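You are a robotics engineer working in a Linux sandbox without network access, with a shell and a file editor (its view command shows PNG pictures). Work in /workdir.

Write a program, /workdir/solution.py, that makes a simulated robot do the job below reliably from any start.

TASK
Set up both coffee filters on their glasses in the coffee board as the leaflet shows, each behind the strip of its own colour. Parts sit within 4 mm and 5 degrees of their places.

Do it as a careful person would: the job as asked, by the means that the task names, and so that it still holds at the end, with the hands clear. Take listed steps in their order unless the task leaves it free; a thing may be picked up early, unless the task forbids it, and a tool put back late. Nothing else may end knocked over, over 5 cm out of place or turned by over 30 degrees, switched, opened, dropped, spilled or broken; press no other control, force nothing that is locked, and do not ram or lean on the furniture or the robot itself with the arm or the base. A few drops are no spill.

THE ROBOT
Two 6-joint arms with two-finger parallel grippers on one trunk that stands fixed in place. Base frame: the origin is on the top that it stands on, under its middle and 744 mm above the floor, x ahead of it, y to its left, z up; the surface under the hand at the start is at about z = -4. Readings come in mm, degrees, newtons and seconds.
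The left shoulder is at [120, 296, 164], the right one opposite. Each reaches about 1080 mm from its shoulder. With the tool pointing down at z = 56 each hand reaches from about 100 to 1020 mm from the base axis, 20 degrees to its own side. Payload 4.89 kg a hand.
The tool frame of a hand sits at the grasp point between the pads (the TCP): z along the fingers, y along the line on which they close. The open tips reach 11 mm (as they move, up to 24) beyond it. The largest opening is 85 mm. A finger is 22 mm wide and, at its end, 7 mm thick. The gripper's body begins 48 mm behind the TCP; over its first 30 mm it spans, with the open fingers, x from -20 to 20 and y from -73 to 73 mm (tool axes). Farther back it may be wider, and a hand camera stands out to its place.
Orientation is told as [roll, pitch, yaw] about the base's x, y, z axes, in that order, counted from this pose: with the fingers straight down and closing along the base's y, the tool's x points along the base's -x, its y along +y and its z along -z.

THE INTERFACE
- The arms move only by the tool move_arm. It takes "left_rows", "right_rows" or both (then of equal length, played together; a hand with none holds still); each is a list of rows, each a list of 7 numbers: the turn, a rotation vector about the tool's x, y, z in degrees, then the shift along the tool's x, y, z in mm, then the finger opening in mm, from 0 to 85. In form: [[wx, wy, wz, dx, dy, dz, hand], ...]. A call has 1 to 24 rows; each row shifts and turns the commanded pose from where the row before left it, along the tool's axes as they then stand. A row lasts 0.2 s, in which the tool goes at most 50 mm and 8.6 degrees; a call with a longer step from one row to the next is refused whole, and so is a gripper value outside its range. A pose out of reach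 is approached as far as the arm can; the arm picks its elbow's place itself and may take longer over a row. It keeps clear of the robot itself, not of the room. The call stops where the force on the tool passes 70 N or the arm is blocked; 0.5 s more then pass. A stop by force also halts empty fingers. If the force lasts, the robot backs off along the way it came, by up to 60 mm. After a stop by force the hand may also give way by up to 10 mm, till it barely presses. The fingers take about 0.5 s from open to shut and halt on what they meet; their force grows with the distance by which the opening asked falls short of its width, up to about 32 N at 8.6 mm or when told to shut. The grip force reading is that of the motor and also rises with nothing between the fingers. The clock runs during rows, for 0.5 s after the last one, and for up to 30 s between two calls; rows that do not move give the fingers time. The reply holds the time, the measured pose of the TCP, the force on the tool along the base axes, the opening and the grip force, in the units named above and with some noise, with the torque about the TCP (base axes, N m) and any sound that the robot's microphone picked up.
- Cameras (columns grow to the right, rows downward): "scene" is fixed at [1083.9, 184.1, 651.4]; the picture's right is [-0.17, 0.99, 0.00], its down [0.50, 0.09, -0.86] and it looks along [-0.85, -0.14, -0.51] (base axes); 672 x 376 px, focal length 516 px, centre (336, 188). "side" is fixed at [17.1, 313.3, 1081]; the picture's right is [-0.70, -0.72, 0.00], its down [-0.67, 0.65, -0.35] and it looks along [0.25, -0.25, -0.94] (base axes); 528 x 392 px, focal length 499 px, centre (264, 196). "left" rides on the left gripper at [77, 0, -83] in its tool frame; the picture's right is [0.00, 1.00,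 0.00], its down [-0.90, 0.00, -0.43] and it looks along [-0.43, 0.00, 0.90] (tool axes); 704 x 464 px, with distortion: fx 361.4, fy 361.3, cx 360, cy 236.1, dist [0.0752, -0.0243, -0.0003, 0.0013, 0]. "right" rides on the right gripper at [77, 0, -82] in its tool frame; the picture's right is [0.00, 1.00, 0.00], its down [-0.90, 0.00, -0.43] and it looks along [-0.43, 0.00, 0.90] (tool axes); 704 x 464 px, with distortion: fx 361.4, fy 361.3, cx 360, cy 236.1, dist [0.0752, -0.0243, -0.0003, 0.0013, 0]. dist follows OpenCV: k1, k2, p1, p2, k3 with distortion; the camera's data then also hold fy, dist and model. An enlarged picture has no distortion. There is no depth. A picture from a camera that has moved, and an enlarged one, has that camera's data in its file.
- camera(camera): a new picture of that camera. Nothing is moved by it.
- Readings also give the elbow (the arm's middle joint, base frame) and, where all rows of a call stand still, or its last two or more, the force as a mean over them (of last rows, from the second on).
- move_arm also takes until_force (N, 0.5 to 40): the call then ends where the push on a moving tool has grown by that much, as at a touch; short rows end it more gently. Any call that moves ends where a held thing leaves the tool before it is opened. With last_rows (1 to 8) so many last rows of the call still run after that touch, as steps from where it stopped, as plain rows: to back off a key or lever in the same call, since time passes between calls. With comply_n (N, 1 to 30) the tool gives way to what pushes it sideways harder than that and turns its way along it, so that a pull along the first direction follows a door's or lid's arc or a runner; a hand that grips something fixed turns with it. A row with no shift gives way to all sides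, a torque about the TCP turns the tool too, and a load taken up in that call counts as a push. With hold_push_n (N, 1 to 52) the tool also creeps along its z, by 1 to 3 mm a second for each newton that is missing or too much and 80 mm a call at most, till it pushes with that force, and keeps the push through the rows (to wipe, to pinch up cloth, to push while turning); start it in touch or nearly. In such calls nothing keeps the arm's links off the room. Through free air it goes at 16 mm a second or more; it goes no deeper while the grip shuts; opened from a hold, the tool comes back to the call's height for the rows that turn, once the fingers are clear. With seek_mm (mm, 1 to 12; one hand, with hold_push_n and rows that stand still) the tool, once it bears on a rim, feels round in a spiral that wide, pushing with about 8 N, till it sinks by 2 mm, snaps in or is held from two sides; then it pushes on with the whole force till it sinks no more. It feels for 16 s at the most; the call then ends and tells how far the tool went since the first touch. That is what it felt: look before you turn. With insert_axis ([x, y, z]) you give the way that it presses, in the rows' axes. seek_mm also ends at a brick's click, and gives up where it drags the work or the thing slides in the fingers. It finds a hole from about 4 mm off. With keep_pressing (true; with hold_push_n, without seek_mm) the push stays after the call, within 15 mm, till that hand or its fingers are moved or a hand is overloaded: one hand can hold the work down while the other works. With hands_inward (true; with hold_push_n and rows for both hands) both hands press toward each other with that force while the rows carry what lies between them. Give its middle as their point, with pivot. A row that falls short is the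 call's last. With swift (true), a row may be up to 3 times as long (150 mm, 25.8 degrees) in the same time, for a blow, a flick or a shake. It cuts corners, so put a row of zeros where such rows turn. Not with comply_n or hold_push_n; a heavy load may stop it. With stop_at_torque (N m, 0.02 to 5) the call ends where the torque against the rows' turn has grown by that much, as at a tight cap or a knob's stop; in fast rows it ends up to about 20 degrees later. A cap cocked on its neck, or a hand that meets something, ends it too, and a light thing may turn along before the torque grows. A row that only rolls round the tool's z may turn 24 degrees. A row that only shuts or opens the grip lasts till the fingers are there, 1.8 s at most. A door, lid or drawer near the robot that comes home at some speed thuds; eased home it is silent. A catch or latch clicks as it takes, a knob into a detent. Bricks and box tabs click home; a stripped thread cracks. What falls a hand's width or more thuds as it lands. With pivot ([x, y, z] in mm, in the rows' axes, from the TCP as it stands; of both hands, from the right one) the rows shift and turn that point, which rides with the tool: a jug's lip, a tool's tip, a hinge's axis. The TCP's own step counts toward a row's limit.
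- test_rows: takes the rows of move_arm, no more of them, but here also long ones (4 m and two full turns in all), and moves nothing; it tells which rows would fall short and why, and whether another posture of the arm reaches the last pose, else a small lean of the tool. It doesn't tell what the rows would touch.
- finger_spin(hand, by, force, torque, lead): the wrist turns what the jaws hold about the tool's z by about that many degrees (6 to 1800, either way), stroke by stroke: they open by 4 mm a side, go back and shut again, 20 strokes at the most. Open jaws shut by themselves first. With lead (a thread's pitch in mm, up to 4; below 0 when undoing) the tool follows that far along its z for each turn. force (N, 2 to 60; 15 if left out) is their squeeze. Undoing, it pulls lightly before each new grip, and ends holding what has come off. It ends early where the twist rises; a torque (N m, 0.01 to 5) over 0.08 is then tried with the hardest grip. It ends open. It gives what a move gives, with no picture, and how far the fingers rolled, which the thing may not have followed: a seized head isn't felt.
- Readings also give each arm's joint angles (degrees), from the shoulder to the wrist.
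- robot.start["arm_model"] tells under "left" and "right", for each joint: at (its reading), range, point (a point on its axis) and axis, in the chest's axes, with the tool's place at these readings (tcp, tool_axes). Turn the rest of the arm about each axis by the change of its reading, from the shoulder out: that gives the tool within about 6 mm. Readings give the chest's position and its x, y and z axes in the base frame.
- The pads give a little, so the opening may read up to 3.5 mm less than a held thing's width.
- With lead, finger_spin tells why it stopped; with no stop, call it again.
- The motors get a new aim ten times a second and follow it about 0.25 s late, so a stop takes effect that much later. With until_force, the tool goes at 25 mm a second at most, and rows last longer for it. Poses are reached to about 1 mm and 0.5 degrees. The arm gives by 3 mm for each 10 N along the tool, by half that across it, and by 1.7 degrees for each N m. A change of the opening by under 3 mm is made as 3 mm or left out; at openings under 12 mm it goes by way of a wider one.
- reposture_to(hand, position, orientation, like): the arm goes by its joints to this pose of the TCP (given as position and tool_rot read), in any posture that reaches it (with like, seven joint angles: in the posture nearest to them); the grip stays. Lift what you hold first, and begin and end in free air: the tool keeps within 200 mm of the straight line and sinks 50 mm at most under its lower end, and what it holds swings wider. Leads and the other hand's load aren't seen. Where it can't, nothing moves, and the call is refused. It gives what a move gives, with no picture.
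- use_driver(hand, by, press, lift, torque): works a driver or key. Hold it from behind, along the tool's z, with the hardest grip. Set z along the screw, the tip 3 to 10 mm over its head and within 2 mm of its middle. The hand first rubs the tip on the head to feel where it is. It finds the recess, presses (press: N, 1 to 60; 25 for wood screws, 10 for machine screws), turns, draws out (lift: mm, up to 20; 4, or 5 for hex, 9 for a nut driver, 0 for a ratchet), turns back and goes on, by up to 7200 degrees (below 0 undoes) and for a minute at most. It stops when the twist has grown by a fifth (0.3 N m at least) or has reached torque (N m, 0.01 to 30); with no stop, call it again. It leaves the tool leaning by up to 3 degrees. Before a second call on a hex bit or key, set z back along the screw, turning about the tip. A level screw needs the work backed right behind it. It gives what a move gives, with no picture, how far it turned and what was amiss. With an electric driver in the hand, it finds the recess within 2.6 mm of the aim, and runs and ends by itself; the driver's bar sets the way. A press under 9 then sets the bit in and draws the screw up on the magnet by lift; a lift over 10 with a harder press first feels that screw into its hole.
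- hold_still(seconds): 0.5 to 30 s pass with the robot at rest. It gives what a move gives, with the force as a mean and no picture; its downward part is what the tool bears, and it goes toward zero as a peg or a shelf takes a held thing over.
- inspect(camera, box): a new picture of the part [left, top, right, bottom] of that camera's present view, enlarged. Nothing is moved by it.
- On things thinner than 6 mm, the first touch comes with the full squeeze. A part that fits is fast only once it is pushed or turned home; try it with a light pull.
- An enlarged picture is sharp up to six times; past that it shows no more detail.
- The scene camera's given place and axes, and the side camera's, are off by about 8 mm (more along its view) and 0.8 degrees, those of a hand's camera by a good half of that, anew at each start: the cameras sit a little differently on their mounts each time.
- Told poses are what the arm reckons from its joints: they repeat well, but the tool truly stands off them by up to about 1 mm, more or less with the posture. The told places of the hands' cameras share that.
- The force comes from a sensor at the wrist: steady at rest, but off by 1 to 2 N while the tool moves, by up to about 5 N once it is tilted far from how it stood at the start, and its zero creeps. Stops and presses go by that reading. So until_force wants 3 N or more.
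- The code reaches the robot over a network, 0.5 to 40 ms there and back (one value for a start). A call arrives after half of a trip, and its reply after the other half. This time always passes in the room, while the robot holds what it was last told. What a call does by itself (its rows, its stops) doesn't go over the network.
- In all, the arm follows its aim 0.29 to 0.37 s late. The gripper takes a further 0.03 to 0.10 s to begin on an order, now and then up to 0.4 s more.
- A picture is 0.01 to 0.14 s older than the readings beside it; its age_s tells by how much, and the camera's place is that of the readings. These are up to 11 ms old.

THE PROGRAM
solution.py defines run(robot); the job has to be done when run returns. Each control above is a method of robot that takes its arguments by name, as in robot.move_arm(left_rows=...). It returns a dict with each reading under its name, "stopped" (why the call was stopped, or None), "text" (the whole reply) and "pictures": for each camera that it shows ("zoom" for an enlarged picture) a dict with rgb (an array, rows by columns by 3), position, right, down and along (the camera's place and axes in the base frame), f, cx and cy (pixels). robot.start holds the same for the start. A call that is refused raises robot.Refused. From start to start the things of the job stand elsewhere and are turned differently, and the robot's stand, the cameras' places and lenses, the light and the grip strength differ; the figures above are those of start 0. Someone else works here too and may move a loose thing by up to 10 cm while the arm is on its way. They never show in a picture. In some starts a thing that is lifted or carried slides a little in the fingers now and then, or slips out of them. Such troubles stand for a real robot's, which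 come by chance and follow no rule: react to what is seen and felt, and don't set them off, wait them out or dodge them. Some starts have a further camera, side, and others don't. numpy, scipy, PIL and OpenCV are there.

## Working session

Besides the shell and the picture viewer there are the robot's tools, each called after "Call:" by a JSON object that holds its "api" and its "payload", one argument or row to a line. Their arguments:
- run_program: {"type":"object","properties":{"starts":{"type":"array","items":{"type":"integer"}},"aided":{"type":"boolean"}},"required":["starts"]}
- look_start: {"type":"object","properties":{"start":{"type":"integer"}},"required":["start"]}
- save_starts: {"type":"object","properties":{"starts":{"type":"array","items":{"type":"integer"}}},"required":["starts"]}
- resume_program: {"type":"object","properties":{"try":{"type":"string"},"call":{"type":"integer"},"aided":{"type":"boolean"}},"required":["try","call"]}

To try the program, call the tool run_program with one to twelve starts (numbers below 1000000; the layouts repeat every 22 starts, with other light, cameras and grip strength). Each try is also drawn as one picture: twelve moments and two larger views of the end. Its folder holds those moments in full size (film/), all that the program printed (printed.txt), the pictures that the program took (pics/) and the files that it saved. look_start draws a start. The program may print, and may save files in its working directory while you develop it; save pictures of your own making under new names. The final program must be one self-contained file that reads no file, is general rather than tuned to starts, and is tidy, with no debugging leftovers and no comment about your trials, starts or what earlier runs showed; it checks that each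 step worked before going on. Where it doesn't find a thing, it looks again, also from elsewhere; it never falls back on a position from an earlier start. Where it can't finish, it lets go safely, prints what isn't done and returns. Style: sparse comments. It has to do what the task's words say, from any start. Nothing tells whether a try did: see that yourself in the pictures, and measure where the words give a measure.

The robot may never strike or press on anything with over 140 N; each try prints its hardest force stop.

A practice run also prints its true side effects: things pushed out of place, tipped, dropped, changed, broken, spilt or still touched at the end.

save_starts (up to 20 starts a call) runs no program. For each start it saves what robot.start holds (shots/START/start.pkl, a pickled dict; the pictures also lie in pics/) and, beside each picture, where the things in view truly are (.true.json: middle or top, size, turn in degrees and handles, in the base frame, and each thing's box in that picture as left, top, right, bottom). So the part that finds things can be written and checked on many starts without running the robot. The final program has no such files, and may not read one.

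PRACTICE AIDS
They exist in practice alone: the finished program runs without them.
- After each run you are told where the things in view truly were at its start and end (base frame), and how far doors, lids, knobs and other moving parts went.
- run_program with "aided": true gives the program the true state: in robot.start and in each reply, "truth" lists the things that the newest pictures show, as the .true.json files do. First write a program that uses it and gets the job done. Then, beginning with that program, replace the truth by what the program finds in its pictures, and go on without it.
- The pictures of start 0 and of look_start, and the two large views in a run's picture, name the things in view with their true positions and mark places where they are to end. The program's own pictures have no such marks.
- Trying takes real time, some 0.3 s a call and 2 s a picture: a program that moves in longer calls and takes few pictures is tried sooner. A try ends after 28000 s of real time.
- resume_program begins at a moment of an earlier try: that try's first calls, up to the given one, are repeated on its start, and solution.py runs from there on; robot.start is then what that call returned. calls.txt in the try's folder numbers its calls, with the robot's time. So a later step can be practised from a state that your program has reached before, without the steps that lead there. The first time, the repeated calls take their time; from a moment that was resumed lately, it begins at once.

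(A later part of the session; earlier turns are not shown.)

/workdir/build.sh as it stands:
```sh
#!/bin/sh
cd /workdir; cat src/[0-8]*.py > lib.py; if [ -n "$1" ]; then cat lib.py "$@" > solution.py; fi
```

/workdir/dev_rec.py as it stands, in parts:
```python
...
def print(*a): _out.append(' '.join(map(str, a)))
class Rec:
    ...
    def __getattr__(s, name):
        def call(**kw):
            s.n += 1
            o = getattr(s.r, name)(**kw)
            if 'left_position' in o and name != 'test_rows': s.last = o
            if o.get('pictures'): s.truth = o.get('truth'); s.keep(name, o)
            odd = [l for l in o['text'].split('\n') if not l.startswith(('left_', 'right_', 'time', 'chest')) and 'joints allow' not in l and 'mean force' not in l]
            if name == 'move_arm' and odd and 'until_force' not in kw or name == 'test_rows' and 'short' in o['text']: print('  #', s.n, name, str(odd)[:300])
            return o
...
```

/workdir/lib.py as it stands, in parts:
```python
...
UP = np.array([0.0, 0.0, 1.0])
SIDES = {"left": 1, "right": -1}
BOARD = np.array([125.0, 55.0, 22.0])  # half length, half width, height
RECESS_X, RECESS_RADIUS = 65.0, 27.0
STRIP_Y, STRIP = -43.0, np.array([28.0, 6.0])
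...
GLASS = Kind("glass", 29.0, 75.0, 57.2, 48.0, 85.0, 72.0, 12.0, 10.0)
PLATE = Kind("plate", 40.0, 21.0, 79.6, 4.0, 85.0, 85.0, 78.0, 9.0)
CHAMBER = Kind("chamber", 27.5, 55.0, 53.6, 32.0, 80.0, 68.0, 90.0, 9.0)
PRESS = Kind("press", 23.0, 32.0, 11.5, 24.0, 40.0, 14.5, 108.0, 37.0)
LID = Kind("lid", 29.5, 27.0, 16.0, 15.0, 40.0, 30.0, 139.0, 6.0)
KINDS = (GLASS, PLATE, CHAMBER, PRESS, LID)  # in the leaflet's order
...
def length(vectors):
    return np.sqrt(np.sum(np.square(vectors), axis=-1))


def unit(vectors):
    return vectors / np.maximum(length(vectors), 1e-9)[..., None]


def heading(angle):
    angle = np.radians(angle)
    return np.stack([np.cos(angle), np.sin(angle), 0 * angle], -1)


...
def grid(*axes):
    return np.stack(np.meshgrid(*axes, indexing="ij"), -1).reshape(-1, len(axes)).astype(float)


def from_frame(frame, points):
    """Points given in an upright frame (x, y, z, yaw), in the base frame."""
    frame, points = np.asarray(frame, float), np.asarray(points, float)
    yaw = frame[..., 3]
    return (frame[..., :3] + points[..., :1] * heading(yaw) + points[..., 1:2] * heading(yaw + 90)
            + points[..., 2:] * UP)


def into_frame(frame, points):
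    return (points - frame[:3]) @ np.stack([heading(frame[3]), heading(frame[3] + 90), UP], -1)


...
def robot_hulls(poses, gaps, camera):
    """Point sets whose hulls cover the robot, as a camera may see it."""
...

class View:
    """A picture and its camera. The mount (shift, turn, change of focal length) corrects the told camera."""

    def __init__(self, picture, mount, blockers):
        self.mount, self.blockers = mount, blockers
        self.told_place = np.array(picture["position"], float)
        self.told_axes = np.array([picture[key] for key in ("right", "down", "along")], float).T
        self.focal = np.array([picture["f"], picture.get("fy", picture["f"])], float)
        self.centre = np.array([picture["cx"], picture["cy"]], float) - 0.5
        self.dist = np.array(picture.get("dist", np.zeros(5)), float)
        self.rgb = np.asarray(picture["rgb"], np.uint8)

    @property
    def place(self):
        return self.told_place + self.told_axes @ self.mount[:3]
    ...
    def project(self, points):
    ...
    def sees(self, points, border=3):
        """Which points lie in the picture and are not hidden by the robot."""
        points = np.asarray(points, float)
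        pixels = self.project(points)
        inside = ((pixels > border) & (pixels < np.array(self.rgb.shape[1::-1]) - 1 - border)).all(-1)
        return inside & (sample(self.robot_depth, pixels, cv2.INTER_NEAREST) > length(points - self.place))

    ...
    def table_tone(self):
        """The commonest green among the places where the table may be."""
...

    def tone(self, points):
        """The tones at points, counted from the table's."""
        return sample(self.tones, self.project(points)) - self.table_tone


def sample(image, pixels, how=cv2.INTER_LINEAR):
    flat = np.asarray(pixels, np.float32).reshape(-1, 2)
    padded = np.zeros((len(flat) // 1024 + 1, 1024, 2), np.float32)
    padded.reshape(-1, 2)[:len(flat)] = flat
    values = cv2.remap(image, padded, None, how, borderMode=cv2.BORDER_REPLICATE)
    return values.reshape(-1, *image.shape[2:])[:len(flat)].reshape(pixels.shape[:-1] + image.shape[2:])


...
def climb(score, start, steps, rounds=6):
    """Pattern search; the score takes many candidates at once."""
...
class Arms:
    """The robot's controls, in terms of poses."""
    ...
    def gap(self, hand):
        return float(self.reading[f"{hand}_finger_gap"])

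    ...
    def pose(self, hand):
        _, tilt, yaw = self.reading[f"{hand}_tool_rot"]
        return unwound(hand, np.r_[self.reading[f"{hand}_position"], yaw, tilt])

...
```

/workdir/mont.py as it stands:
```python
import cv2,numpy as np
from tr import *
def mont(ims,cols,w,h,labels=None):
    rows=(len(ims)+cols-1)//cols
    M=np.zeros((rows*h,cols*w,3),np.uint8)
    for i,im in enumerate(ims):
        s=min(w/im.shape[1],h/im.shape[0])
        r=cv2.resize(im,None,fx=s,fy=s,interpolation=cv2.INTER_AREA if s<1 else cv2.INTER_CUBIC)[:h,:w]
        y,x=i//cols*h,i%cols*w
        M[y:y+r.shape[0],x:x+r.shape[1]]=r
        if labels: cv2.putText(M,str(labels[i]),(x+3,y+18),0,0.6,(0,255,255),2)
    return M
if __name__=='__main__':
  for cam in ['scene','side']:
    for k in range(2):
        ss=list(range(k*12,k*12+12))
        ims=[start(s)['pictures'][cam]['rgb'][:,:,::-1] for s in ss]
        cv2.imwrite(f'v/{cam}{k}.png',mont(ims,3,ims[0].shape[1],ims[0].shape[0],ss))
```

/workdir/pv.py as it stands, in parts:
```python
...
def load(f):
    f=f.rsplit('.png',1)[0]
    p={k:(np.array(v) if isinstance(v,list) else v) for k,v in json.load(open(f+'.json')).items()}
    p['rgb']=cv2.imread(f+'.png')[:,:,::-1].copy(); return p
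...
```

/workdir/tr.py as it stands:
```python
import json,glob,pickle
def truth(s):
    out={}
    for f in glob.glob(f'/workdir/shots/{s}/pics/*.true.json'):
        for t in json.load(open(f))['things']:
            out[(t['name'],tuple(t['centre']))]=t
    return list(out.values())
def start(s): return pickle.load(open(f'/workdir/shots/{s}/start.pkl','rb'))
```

```bash
cd /workdir; for s in 47 49 53; do echo "== $s"; cut -c1-260 runs/012_start$s/out.txt; done; for s in 50 52 55 56 13 62 64; do echo "== $s"; grep -E "#|moved|fail|:|real|level" runs/012_start$s/out.txt | grep -vE "moved.*\[ ?-?[01]\. +-?[01]\. +-?[01]\.\] [01]$" | cut -c1-260; done
```

```text
== 47
level felt -5.62 true -5.0
silver glass call 40 t 53.6
  load left [-150.    0.] [0.3 0.5 0.6] 0 56.8
  load left [-70.   0.] [-0.6 -0.1  0.4] 0 56.8
  touched True [0.  0.3 0.1 0.  0.3]
gold glass call 65 t 80.9
  # 75 move_arm ['stopped in row 5 (left hand): the held thing left the tool; the commanded pose is now the measured one']
gold glass: the left arm was stopped: stopped in row 5 (left hand): the held thing left the tool; the commanded pose is now the measured one
Stopped: stop. Not done: the plate of the silver filter, the chamber of the silver filter, the press of the silver filter, the lid of the silver filter, the glass of the gold filter, the plate of the gold filter, the chamber of the gold filter, the press of th
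real 72 cpu 2
== 49
level felt -6.82 true -7.0
silver glass call 56 t 77.4
  load left [-150.    0.] [ 0.1 -0.8  0.2] 1 57.1
  load left [-90.   0.] [-0.9  0.1 -0.4] 0 57.1
  touched True [0.3 0.3 0.3 0.  0.3]
gold glass call 81 t 103.6
  load right [-40.   0.] [ 0.7 -0.1 -0.5] 0 56.4
  load right [-50.  -0.] [ 0.3  0.1 -0.4] 0 56.4
  touched True [-0.5  0.3  0.4  0.   0.3]
  moved coffee glass [-1.5  0.8  0. ] 0
silver plate call 108 t 133.0
  load left [-60.   0.] [-0.5  0.3  0.2] 0 78.9
  load left [-100.   -0.] [ 0.6  0.  -0. ] 0 78.9
  touched True [ 0.1 -0.6  0.1  0.1  0.2]
gold plate call 135 t 168.1
  load right [180. -20.] [ 4.7  0.2 -3.1] 32 79.5
  load right [150. -20.] [ 5.2 -0.  -3.4] 32 79.5
  touched True [-0.  -0.4 11.1  0.   0. ]
gold plate: it does not go home
Stopped: stop. Not done: the chamber of the silver filter, the press of the silver filter, the lid of the silver filter, the plate of the gold filter, the chamber of the gold filter, the press of the gold filter, the lid of the gold filter.
real 154 cpu 5
== 53
level felt -0.82 true -1.0
silver glass call 43 t 56.4
  load left [-120.    0.] [ 0.6  0.1 -0.5] 0 57.3
  load left [-180.   -0.] [0.1 0.4 0.5] 0 57.3
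  touched True [-0.5 -0.3  0.4  0.   0.2]
gold glass call 68 t 83.1
  load right [120.  -0.] [-0.1  0.4  0.2] 0 56.9
  load right [40. -0.] [-0.4 -0.9  0.3] 1 56.9
  touched True [-0.5 -0.1  8.1  0.2  0. ]
gold glass: it does not go home
Stopped: stop. Not done: the plate of the silver filter, the chamber of the silver filter, the press of the silver filter, the lid of the silver filter, the glass of the gold filter, the plate of the gold filter, the chamber of the gold filter, the press of th
real 88 cpu 3
== 50
level felt -6.42 true -6.0
  # 212 test_rows ["left hand would fall short: row 23, 24 (row 23: the arm would meet the robot's body; short by 5.0 mm and 0.0 degrees; no clear posture reaches the last pose from here; it does with the tool turned by [3.0, 15.0, 0.0] degrees about the base 
  way failed the left arm does not reach [ 170. -338.   78.]
real 327 cpu 8
== 52
level felt -0.52 true -1.0
real 305 cpu 7
== 55
level felt -8.52 true -9.0
real 323 cpu 10
== 56
level felt -6.02 true -6.0
  moved gold filter press [2. 0. 0.] 0
real 341 cpu 24
== 13
level felt -7.72 true -8.0
  moved silver filter press [-2.  1.  0.] 0
real 304 cpu 8
== 62
  # 2 move_arm ['head pan, tilt: [44.1, 68.8]']
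  # 5 move_arm ['head pan, tilt: [44.1, 68.8]']
  # 6 move_arm ['head pan, tilt: [44.1, 68.8]']
  # 8 move_arm ['head pan, tilt: [44.1, 68.8]']
  # 11 move_arm ['head pan, tilt: [44.1, 68.8]']
  # 14 move_arm ['head pan, tilt: [44.1, 68.8]']
  # 17 move_arm ['head pan, tilt: [44.1, 68.8]']
  # 18 move_arm ['head pan, tilt: [44.1, 68.8]']
  # 21 move_arm ['head pan, tilt: [44.1, 68.8]']
  # 23 move_arm ['head pan, tilt: [44.1, 68.8]']
  # 26 move_arm ['head pan, tilt: [44.1, 68.8]']
  # 29 move_arm ['head pan, tilt: [44.1, 68.8]']
  # 32 move_arm ['head pan, tilt: [44.1, 68.8]']
  # 34 move_arm ['head pan, tilt: [44.1, 68.8]']
  # 36 move_arm ['head pan, tilt: [44.1, 68.8]']
  # 37 move_arm ['head pan, tilt: [44.1, 68.8]']
level felt -7.62 true -7.0
  # 39 move_arm ['head pan, tilt: [44.1, 68.8]']
  # 40 move_arm ['head pan, tilt: [44.1, 68.8]']
  # 42 move_arm ['head pan, tilt: [44.1, 68.8]']
  # 45 move_arm ['head pan, tilt: [44.1, 68.8]']
  # 48 move_arm ['head pan, tilt: [44.1, 68.8]']
  # 50 move_arm ['head pan, tilt: [44.1, 68.8]']
  # 51 move_arm ['head pan, tilt: [44.1, 68.8]']
  # 52 move_arm ['head pan, tilt: [44.1, 68.8]']
  # 55 move_arm ['head pan, tilt: [44.1, 68.8]']
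  # 56 move_arm ['head pan, tilt: [44.1, 68.8]']
  # 59 move_arm ['head pan, tilt: [44.1, 68.8]']
  # 62 move_arm ['head pan, tilt: [44.1, 68.8]']
  # 64 move_arm ['head pan, tilt: [44.1, 68.8]']
  # 65 move_arm ['head pan, tilt: [44.1, 68.8]']
  # 66 move_arm ['head pan, tilt: [44.1, 68.8]']
  # 68 move_arm ['head pan, tilt: [44.1, 68.8]']
  # 69 move_arm ['head pan, tilt: [44.1, 68.8]']
  # 70 move_arm ['head pan, tilt: [44.1, 68.8]']
  # 73 move_arm ['head pan, tilt: [44.1, 68.8]']
  # 75 move_arm ['head pan, tilt: [44.1, 68.8]']
  # 76 move_arm ['head pan, tilt: [44.1, 68.8]']
  # 77 move_arm ['head pan, tilt: [44.1, 68.8]']
  # 80 move_arm ['head pan, tilt: [44.1, 68.8]']
  # 81 move_arm ['head pan, tilt: [44.1, 68.8]']
  # 84 move_arm ['head pan, tilt: [44.1, 68.8]']
  # 87 move_arm ['head pan, tilt: [44.1, 68.8]']
  # 89 move_arm ['head pan, tilt: [44.1, 68.8]']
  # 90 move_arm ['head pan, tilt: [44.1, 68.8]']
  # 91 move_arm ['head pan, tilt: [44.1, 68.8]']
  # 93 move_arm ['head pan, tilt: [44.1, 68.8]']
  # 94 move_arm ['head pan, tilt: [44.1, 68.8]']
  # 95 move_arm ['head pan, tilt: [44.1, 68.8]']
  # 98 move_arm ['head pan, tilt: [44.1, 68.8]']
  # 100 move_arm ['head pan, tilt: [44.1, 68.8]']
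  # 101 move_arm ['head pan, tilt: [44.1, 68.8]']
  # 102 move_arm ['head pan, tilt: [44.1, 68.8]']
  # 105 move_arm ['head pan, tilt: [44.1, 68.8]']
  # 106 move_arm ['head pan, tilt: [44.1, 68.8]']
  # 109 move_arm ['head pan, tilt: [44.1, 68.8]']
  # 112 move_arm ['head pan, tilt: [44.1, 68.8]']
  # 114 move_arm ['head pan, tilt: [44.1, 68.8]']
  # 115 move_arm ['head pan, tilt: [44.1, 68.8]']
  # 116 move_arm ['head pan, tilt: [44.1, 68.8]']
  # 118 move_arm ['head pan, tilt: [44.1, 68.8]']
  # 119 move_arm ['head pan, tilt: [44.1, 68.8]']
  # 122 move_arm ['head pan, tilt: [44.1, 68.8]']
  # 124 move_arm ['head pan, tilt: [44.1, 68.8]']
  # 125 move_arm ['head pan, tilt: [44.1, 68.8]']
  # 126 move_arm ['head pan, tilt: [44.1, 68.8]']
  # 129 move_arm ['head pan, tilt: [44.1, 68.8]']
  # 130 move_arm ['head pan, tilt: [44.1, 68.8]']
  # 133 move_arm ['head pan, tilt: [44.1, 68.8]']
  # 134 move_arm ['head pan, tilt: [44.1, 68.8]']
  # 137 move_arm ['head pan, tilt: [44.1, 68.8]']
  # 139 move_arm ['head pan, tilt: [44.1, 68.8]']
  # 140 move_arm ['head pan, tilt: [44.1, 68.8]']
  # 141 move_arm ['head pan, tilt: [44.1, 68.8]']
  # 143 move_arm ['head pan, tilt: [44.1, 68.8]']
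  # 144 move_arm ['head pan, tilt: [44.1, 68.8]']
  # 146 move_arm ['head pan, tilt: [44.1, 68.8]']
  # 148 move_arm ['head pan, tilt: [44.1, 68.8]']
  # 150 move_arm ['head pan, tilt: [44.1, 68.8]']
  # 151 move_arm ['head pan, tilt: [44.1, 68.8]']
  # 152 move_arm ['head pan, tilt: [44.1, 68.8]']
  # 155 move_arm ['head pan, tilt: [44.1, 68.8]']
  # 156 move_arm ['head pan, tilt: [44.1, 68.8]']
  # 159 move_arm ['head pan, tilt: [44.1, 68.8]']
  # 162 move_arm ['head pan, tilt: [44.1, 68.8]']
  # 164 move_arm ['head pan, tilt: [44.1, 68.8]']
  # 165 move_arm ['head pan, tilt: [44.1, 68.8]']
  # 166 move_arm ['head pan, tilt: [44.1, 68.8]']
  # 168 move_arm ['head pan, tilt: [44.1, 68.8]']
  # 169 move_arm ['head pan, tilt: [44.1, 68.8]']
  # 170 move_arm ['head pan, tilt: [44.1, 68.8]']
  # 172 move_arm ['head pan, tilt: [44.1, 68.8]']
  # 174 move_arm ['head pan, tilt: [44.1, 68.8]']
  # 176 move_arm ['head pan, tilt: [44.1, 68.8]']
  # 178 move_arm ['head pan, tilt: [44.1, 68.8]']
  # 181 move_arm ['head pan, tilt: [44.1, 68.8]']
  # 182 move_arm ['head pan, tilt: [44.1, 68.8]']
  # 185 move_arm ['head pan, tilt: [44.1, 68.8]']
  # 188 move_arm ['head pan, tilt: [44.1, 68.8]']
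  # 190 move_arm ['head pan, tilt: [44.1, 68.8]']
  # 191 move_arm ['head pan, tilt: [44.1, 68.8]']
  # 192 move_arm ['head pan, tilt: [44.1, 68.8]']
  # 194 move_arm ['head pan, tilt: [44.1, 68.8]']
  # 195 move_arm ['head pan, tilt: [44.1, 68.8]']
  # 196 move_arm ['head pan, tilt: [44.1, 68.8]']
  # 198 move_arm ['head pan, tilt: [44.1, 68.8]']
  # 200 move_arm ['head pan, tilt: [44.1, 68.8]']
  # 202 move_arm ['head pan, tilt: [44.1, 68.8]']
  # 203 move_arm ['head pan, tilt: [44.1, 68.8]']
  # 204 move_arm ['head pan, tilt: [44.1, 68.8]']
  # 207 move_arm ['head pan, tilt: [44.1, 68.8]']
  # 208 move_arm ['head pan, tilt: [44.1, 68.8]']
  # 211 move_arm ['head pan, tilt: [44.1, 68.8]']
  # 214 move_arm ['head pan, tilt: [44.1, 68.8]']
  # 216 move_arm ['head pan, tilt: [44.1, 68.8]']
  # 217 move_arm ['head pan, tilt: [44.1, 68.8]']
  # 218 move_arm ['head pan, tilt: [44.1, 68.8]']
  # 220 move_arm ['head pan, tilt: [44.1, 68.8]']
  # 221 move_arm ['head pan, tilt: [44.1, 68.8]']
  # 222 move_arm ['head pan, tilt: [44.1, 68.8]']
  moved silver filter press [ 2. -1.  0.] 0
  # 224 move_arm ['head pan, tilt: [44.1, 68.8]']
  # 226 move_arm ['head pan, tilt: [44.1, 68.8]']
  # 228 move_arm ['head pan, tilt: [44.1, 68.8]']
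  # 229 move_arm ['head pan, tilt: [44.1, 68.8]']
  # 230 move_arm ['head pan, tilt: [44.1, 68.8]']
  # 233 move_arm ['head pan, tilt: [44.1, 68.8]']
  # 234 move_arm ['head pan, tilt: [44.1, 68.8]']
  # 237 move_arm ['head pan, tilt: [44.1, 68.8]']
  # 238 move_arm ['head pan, tilt: [44.1, 68.8]']
  # 241 move_arm ['head pan, tilt: [44.1, 68.8]']
  # 243 move_arm ['head pan, tilt: [44.1, 68.8]']
  # 244 move_arm ['head pan, tilt: [44.1, 68.8]']
  # 245 move_arm ['head pan, tilt: [44.1, 68.8]']
  # 247 move_arm ['head pan, tilt: [44.1, 68.8]']
  # 248 move_arm ['head pan, tilt: [44.1, 68.8]']
  # 249 move_arm ['head pan, tilt: [44.1, 68.8]']
  # 251 move_arm ['head pan, tilt: [44.1, 68.8]']
  # 253 move_arm ['head pan, tilt: [44.1, 68.8]']
  # 255 move_arm ['head pan, tilt: [44.1, 68.8]']
  # 256 move_arm ['head pan, tilt: [44.1, 68.8]']
  # 257 move_arm ['head pan, tilt: [44.1, 68.8]']
  # 260 move_arm ['head pan, tilt: [44.1, 68.8]']
  # 261 move_arm ['head pan, tilt: [44.1, 68.8]']
  # 264 move_arm ['head pan, tilt: [44.1, 68.8]']
  # 267 move_arm ['head pan, tilt: [44.1, 68.8]']
  # 269 move_arm ['head pan, tilt: [44.1, 68.8]']
  # 271 move_arm ['head pan, tilt: [44.1, 68.8]']
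  # 272 move_arm ['head pan, tilt: [44.1, 68.8]']
  # 273 move_arm ['head pan, tilt: [44.1, 68.8]']
  # 275 move_arm ['head pan, tilt: [44.1, 68.8]']
  # 277 move_arm ['head pan, tilt: [44.1, 68.8]']
  # 279 move_arm ['head pan, tilt: [44.1, 68.8]']
  # 280 move_arm ['head pan, tilt: [44.1, 68.8]']
  # 281 move_arm ['head pan, tilt: [44.1, 68.8]']
  # 284 move_arm ['head pan, tilt: [44.1, 68.8]']
  # 285 move_arm ['head pan, tilt: [44.1, 68.8]']
  # 288 move_arm ['head pan, tilt: [44.1, 68.8]']
  # 291 move_arm ['head pan, tilt: [44.1, 68.8]']
  # 293 move_arm ['head pan, tilt: [44.1, 68.8]']
  # 294 move_arm ['head pan, tilt: [44.1, 68.8]']
  # 295 move_arm ['head pan, tilt: [44.1, 68.8]']
  # 297 move_arm ['head pan, tilt: [44.1, 68.8]']
  # 298 move_arm ['head pan, tilt: [44.1, 68.8]']
  # 299 move_arm ['head pan, tilt: [44.1, 68.8]']
real 298 cpu 6
== 64
level felt -8.42 true -8.0
real 284 cpu 6
```

```bash
cd /workdir; sed -i "s/'time', 'chest'))/'time', 'chest', 'head'))/" dev_rec.py
python3 - <<'E'
from tr import *
from mont import *
import glob,pickle
for d in sorted(glob.glob('shots/*')):
    s=start(d.split('/')[-1]); k=[k for k in s if 'head' in k]
    if k: print(d,[(x,s[x]) for x in k],s['pictures']['scene']['position'],list(s['pictures']))
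print(open('runs/012_start62/pics/000_scene.json').read())
fs=['runs/012_start62/pics/000_scene.png','runs/012_start62/pics/000_side.png']+sorted(glob.glob('runs/012_start49/pics/*.png'))[-5:]+sorted(glob.glob('runs/012_start53/pics/*.png'))[-1:]
fs=[f for f in fs if glob.glob(f)]
cv2.imwrite('v/a.png',mont([cv2.imread(f) for f in fs],4,450,300,[f[9:-4] for f in fs]))
E
```

```text
shots/20 [('head pan, tilt', [-27.8, 67.9])] [-106.2  -28.4  829.3] ['scene', 'right', 'left', 'side']
shots/22 [('head pan, tilt', [-5.3, 65.2])] [-95.5  -6.  832.2] ['scene', 'right', 'left', 'side']
{"position": [-117.1, 41.5, 828.4], "right": [0.6954, -0.7186, 0.0], "down": [-0.6698, -0.6482, -0.3624], "along": [0.2604, 0.252, -0.932], "f": 286.5, "cx": 336.0, "cy": 188.0, "age_s": 0.042}
```

View /workdir/v/a.png

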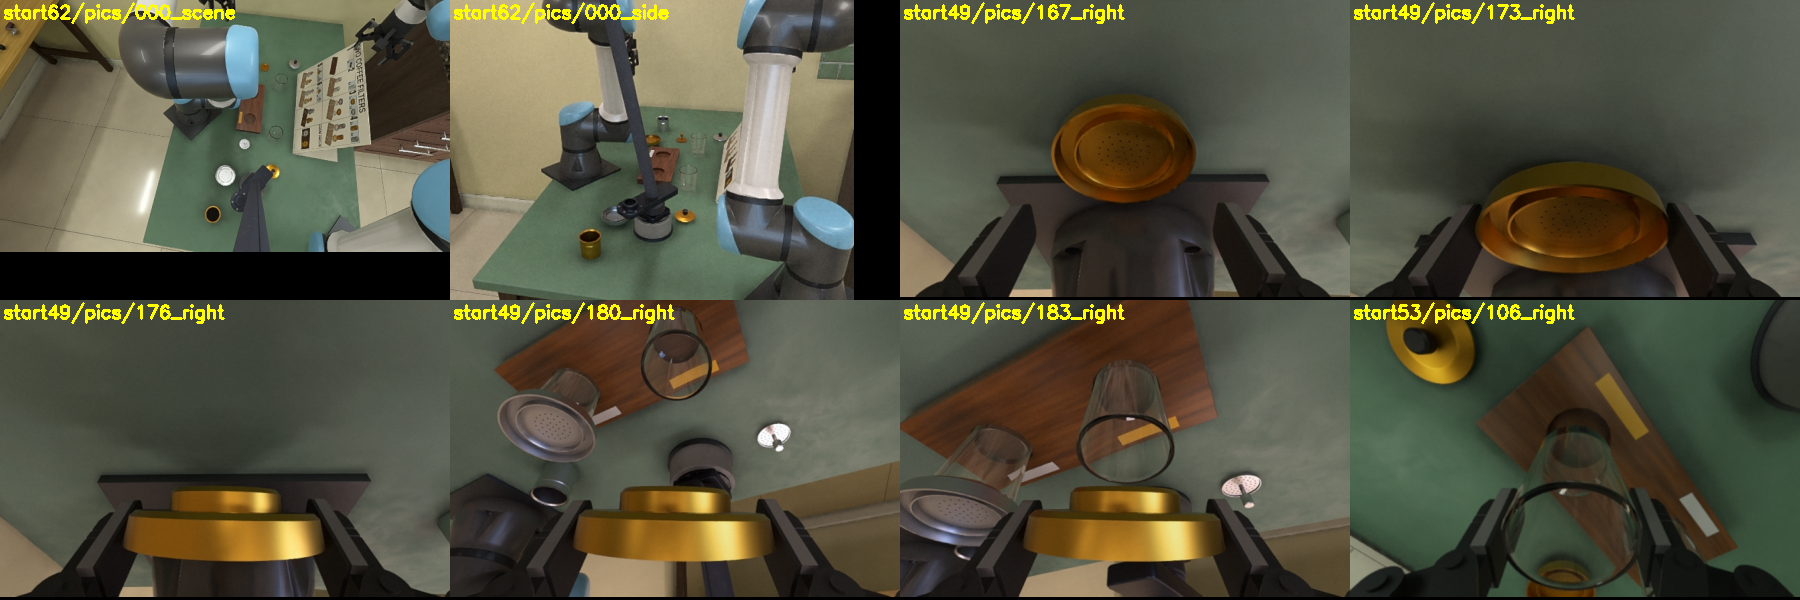

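```bash
cd /workdir; python3 - <<'E'
s=open('src/30_view.py').read()
s=s.replace('''    def tone(self, points):''','''    def slopes(self, blur):
        """The colour gradient's structure tensor: its trace, and its direction as a doubled angle."""
        if blur not in self.tensors:
            image = cv2.GaussianBlur(np.sqrt(self.rgb.astype(np.float32) + 6), (0, 0), blur) @ CONTRASTS
            image *= blur * np.exp(-self.table_tone[2] / 2)
            dx, dy = (cv2.Sobel(image, -1, k, 1 - k, scale=1 / 8) for k in (1, 0))
            xx, yy, xy = (dx * dx).sum(-1), (dy * dy).sum(-1), (dx * dy).sum(-1)
            self.tensors[blur] = cv2.merge([xx + yy, xx - yy, 2 * xy])
        return self.tensors[blur]

    def tone(self, points):''')
s=s.replace('''np.uint8)

''','''np.uint8)
        self.tensors = {}

''',1)
s=s.replace('''class View:''','''CONTRASTS = np.array([[0.33, 1.2, 0.4], [0.34, -1.2, 0.4], [0.33, 0.0, -0.8]], np.float32)
FAINT = 0.006  # a slope that is as likely grain as an edge


class View:''')
open('src/30_view.py','w').write(s)
E
cat > src/50_outline.py <<'E'


# ---------------------------------------------------------------- outlines

# Circular edges (radius, height, face): face is 1 where the edge bounds an upper face, -1 for a lower one.
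# The first is the rim by which the part is located.
CIRCLES = {GLASS: [(29.0, 75.0, 1), (26.5, 75.0, 1)],
           PLATE: [(40.0, 21.0, 1), (28.5, 18.0, 1), (40.0, 8.5, -1), (24.0, 0.0, -1)],
           CHAMBER: [(24.5, 55.0, 1), (27.5, 54.5, 1), (26.5, 0.0, -1)],
           PRESS: [(23.0, 4.0, 1), (23.0, 0.0, -1), (5.5, 32.0, 1)],
           LID: [(29.5, 7.0, 1), (7.5, 27.0, 1), (7.5, 15.0, -1), (23.2, 0.0, -1)]}
# Walls (radius and height below, radius and height above).
WALLS = {GLASS: (25.5, 0, 29.0, 75), PLATE: (40.0, 8.5, 40.0, 21), CHAMBER: (26.5, 0, 26.5, 52),
         PRESS: (5.5, 18, 5.5, 32), LID: (7.5, 15, 7.5, 27)}


def rim_height(kind):
    return CIRCLES[kind][0][1]


def part_outline(kind, feet, axes, eye, spacing=3.0):
    """Edge points, their tangents and whether they face the eye, for many poses of a part."""
    feet, axes = np.broadcast_arrays(np.atleast_2d(feet), axes)
    high = np.sum((eye - feet) * axes, 1)[:, None]
    toward = eye - feet - high * axes + 1e-6
    out = length(toward)[:, None]
    points, tangents, shown = [], [], []
    for radius, height, face in CIRCLES[kind]:
        angles = np.linspace(0, 360, int(2 * np.pi * radius / spacing), endpoint=False)
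        ring = radius * heading(angles) + height * UP
        points.append(np.broadcast_to(ring, (len(feet), *ring.shape)))
        tangents.append(np.broadcast_to(heading(angles + 90), points[-1].shape))
        shown.append((face * (high - height) > 0) | (ring[:, 0] * out > radius ** 2) | (kind is GLASS))
    r0, h0, r1, h1 = WALLS[kind]
    shares = np.linspace(0.1, 0.9, int((h1 - h0) / spacing / 1.5) + 1)[:, None]
    for side in (-1, 1):
        limb = heading(side * np.degrees(np.arccos(np.minimum(r1 / out, 1))))
        points.append((r0 + (r1 - r0) * shares) * limb + (h0 + (h1 - h0) * shares) * UP)
        tangents.append(np.broadcast_to(unit((r1 - r0) * limb + (h1 - h0) * UP), points[-1].shape))
        shown.append(np.broadcast_to(np.clip(2 * (out - r1) / np.hypot(out, high), 0, 1), points[-1].shape[:2]))
    points, tangents, shown = (np.concatenate(column, 1) for column in (points, tangents, shown))
    for radius, height, _ in CIRCLES[kind] * (kind is not GLASS):
        t = (height - points[..., 2]) / (high - points[..., 2] + 1e-6)
        crossing = np.hypot(points[..., 0] + t * (out - points[..., 0]), points[..., 1] * (1 - t))
        shown = shown * ~((t > 0) & (t < 1) & (crossing < radius - 0.5) & (abs(height - points[..., 2]) > 5))
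    frames = np.stack([unit(toward), np.cross(axes, unit(toward)), axes], 1)
    return feet[:, None] + points @ frames, tangents @ frames, shown


def board_outline(frames, eye):
    def rectangle(middle, half, sides=range(4)):
        for k in sides:
            normal, tangent = heading(90.0 * k), heading(90.0 * k + 90)
            for offset in np.arange(3 - half[1 - k % 2], half[1 - k % 2] - 2, 4):
                yield middle + half[k % 2] * normal + offset * tangent, tangent

    local = into_frame(frames[0], eye)
    edges = [*rectangle(BOARD[2] * UP, BOARD),
             *rectangle(0 * UP, BOARD, [k for k in range(4) if local @ heading(90.0 * k) > BOARD[k % 2] + 20])]
    for x in (-RECESS_X, RECESS_X):
        edges += rectangle(np.array([x, STRIP_Y, BOARD[2]]), STRIP)
        edges += [([x, 0, BOARD[2]] + RECESS_RADIUS * heading(a), heading(a + 90)) for a in np.arange(0.0, 360, 8)]
    points, tangents = np.array(edges).swapaxes(0, 1)
    return (from_frame(frames[:, None], points), from_frame(frames[:, None] * [0, 0, 0, 1], tangents),
            np.ones((len(frames), len(points))))


def edge_match(view, outline, blur):
    """For each outline: how strong the edges under it are, which share of it they bear out, which share is seen."""
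    points, tangents, shown = outline
    pixels = view.project(points)
    dx, dy = np.moveaxis(unit(view.project(points + tangents) - pixels), -1, 0)
    trace, cosine, sine = np.moveaxis(sample(view.slopes(blur), pixels), -1, 0)
    across = (cosine * (dy * dy - dx * dx) - 2 * sine * dx * dy) / (trace + FAINT ** 2)
    agreement = np.maximum(across, 0) ** 3
    seen = shown * view.sees(points)
    total = np.maximum(seen.sum(1), 0.3 * shown.sum(1))
    return ((seen * agreement * trace ** 0.3).sum(1) / total, (seen * agreement).sum(1) / total,
            seen.sum(1) / shown.sum(1))


def sight_frame(view, point):
    """Steps of about one pixel for a thing at a point: two across the line of sight, and the line itself."""
    ray = unit(point - view.place)
    right = unit(np.cross(view.axes[:, 1], ray))
    return np.array([right, np.cross(ray, right), ray]) / view.scale(point)


def fit_part(view, kind, foot, reach, slack=0.03):
    """Fits an upright part near a guess; its distance may change by the share slack. Gives the foot and its support."""
    rim = foot + rim_height(kind) * UP
    steps, scale, distance = sight_frame(view, rim), view.scale(rim), length(rim - view.place)
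    steps[2] *= distance / kind.radius

    def match(shifts, blur, spacing=3.0):
        return edge_match(view, part_outline(kind, foot + shifts @ steps, UP, view.place, spacing), blur)

    def score(shifts):
        return match(shifts, 0.8)[0] * (abs(shifts[:, 2]) <= slack * kind.radius * scale)

    blur = 0.8 if reach * scale < 9 else 1.6
    offsets = np.arange(-reach * scale, reach * scale + 1, 1.8 * blur)
    shifts = grid(offsets, offsets, [0])
    starts = shifts[np.argsort(-match(shifts, blur, 6.0)[0])[:2]]
    best, _ = max((climb(score, start, [blur] * 3, 6) for start in starts), key=lambda pair: pair[1])
    _, support, seen = match(best[None], 0.8)
    return foot + best @ steps, support[0] * (seen[0] > 0.6)


def fit_board(view, frame, reach):
    """Fits the board near a guess. Gives its frame and the share of its edges that the picture bears out."""
    steps, scale = np.eye(4), view.scale(frame[:3])
    steps[:3, :3] = sight_frame(view, frame[:3] + BOARD[2] * UP)
    steps[2] *= length(frame[:3] - view.place) / 100
    steps[3] *= 0.6 / scale
    best = np.zeros(4)
    for blur, stride, rounds in ((4.0, reach * scale / 3, 3), (1.6, 2.0, 2), (0.8, 0.8, 5)):
        def score(shifts):
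            return edge_match(view, board_outline(frame + shifts @ steps, view.place), blur)[0]

        best, _ = climb(score, best, [stride] * 4, rounds)
    frame = frame + best @ steps
    _, support, seen = edge_match(view, board_outline(frame[None], view.place), 0.8)
    return frame, support[0] * (seen[0] > 0.4)
E
./build.sh
cat > ds.py <<'E'
from lib import *
import pickle,glob,json,time,sys
from pv import load
from mont import mont
KN={K.name:K for K in KINDS}
class R:
    def __init__(s,reading): s.start=reading
def entries(run):
    mounts={c:np.zeros(7) for c in ('left','right','scene','side','zoom')}; out=[]
    for e in pickle.load(open(run+'/log.pkl','rb')):
        e['file']=f"{run}/pics/{e['n']:03d}_{e['cam']}.png"; e['mount']=mounts[e['cam']]; e['arms']=Arms(R(e['reading'])); out.append(e)
    return out,mounts
def view(e):
    a=e['arms']; return View(load(e['file']),e['mount'],robot_hulls({h:a.pose(h) for h in SIDES},{h:a.gap(h) for h in SIDES},e['cam']))
def things(e):
    for t in e['truth']:
        n=t['name'].split(); yield KN.get(n[-1],n[-1]),n[0],np.r_[t['centre'][:2],t['foot_top_z'][0]],t
def draw(im,v,outline,col=(0,0,255),z=1):
    P,_,sh=outline
    for p in v.project(P[0][sh[0]>0.3]): cv2.circle(im,tuple(((p+.5)*z*8-4).astype(int)),6,col,-1,cv2.LINE_AA,3)
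RUNS=sorted(glob.glob('runs/01[12]_*'))
E
cat > c1.py <<'E'
from ds import *
from multiprocessing import Pool
def cal(run):
    E,M=entries(run); E=[e for e in E if e['cam'] in SIDES and 'check_load' not in e['where']]
    lvl=min(f[2] for e in E for k,c,f,t in things(e)); txt=run
    for it,(reach,slack) in enumerate(((12,.08),(3,.02))):
        obs={h:[] for h in SIDES}
        for e in (E[:16] if it==0 else E):
            v=view(e); TT=list(things(e))
            for k,c,f,t in TT:
                if k in KINDS and t['tilt']==0 and f[2]<lvl+2 and v.sees(f+rim_height(k)*UP,25) and unit(v.place-f)[2]>.7:
                    g,sup=fit_part(v,k,f,reach,slack)
                    if sup>.5: obs[e['cam']].append((v,f+rim_height(k)*UP,v.project(g+rim_height(k)*UP),k,length(g-v.place)/length(f-v.place)))
            v.tensors.clear(); v.__dict__.pop('tones',0); v.__dict__.pop('robot_depth',0)
        for h in SIDES:
            def res(m):
                M[h][:]=m; return np.concatenate([(v.project(X)-u)/np.hypot(.3,.5*v.scale(X)) for v,X,u,*_ in obs[h]])
            r=optimize.least_squares(res,M[h].copy(),loss='soft_l1'); M[h][:]=r.x
            if it: txt+=f"\n  {h} {len(obs[h])} {r.x[:6].round(2)} f {r.x[6]*100:.2f}% rms {np.median(abs(r.fun))*1.48:.2f} "+' '.join(f"{k.name}:{100*np.median([o[4]-1 for o in obs[h] if o[3] is k]):.1f}" for k in KINDS)
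    print(txt,flush=True); pickle.dump(M,open(run+'/mounts.pkl','wb'))
if __name__=='__main__':
    np.set_printoptions(suppress=True)
    with Pool(2) as p: p.map(cal,sys.argv[1:] or RUNS,1)
E
export OMP_NUM_THREADS=1 OPENBLAS_NUM_THREADS=1; time python3 c1.py
```

```text
multiprocessing.pool.RemoteTraceback: 
"""
Traceback (most recent call last):
  File "/workdir/c1.py", line 9, in cal
    v=view(e); TT=list(things(e))
  File "/workdir/ds.py", line 14, in view
    a=e['arms']; return View(load(e['file']),e['mount'],robot_hulls({h:a.pose(h) for h in SIDES},{h:a.gap(h) for h in SIDES},e['cam']))
                             ~~~~^^^^^^^^^^^
  File "/workdir/pv.py", line 5, in load
    p={k:(np.array(v) if isinstance(v,list) else v) for k,v in json.load(open(f+'.json')).items()}
                                                                         ~~~~^^^^^^^^^^^
FileNotFoundError: [Errno 2] No such file or directory: 'runs/011_start0/pics/006_right.json'
"""

The above exception was the direct cause of the following exception:

Traceback (most recent call last):
  File "/workdir/c1.py", line 23, in <module>
    with Pool(2) as p: p.map(cal,sys.argv[1:] or RUNS,1)
                       ~~~~~^^^^^^^^^^^^^^^^^^^^^^^^^^^^
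FileNotFoundError: [Errno 2] No such file or directory: 'runs/011_start0/pics/006_right.json'

real	0m3.023s
user	0m5.197s
sys	0m0.283s
```

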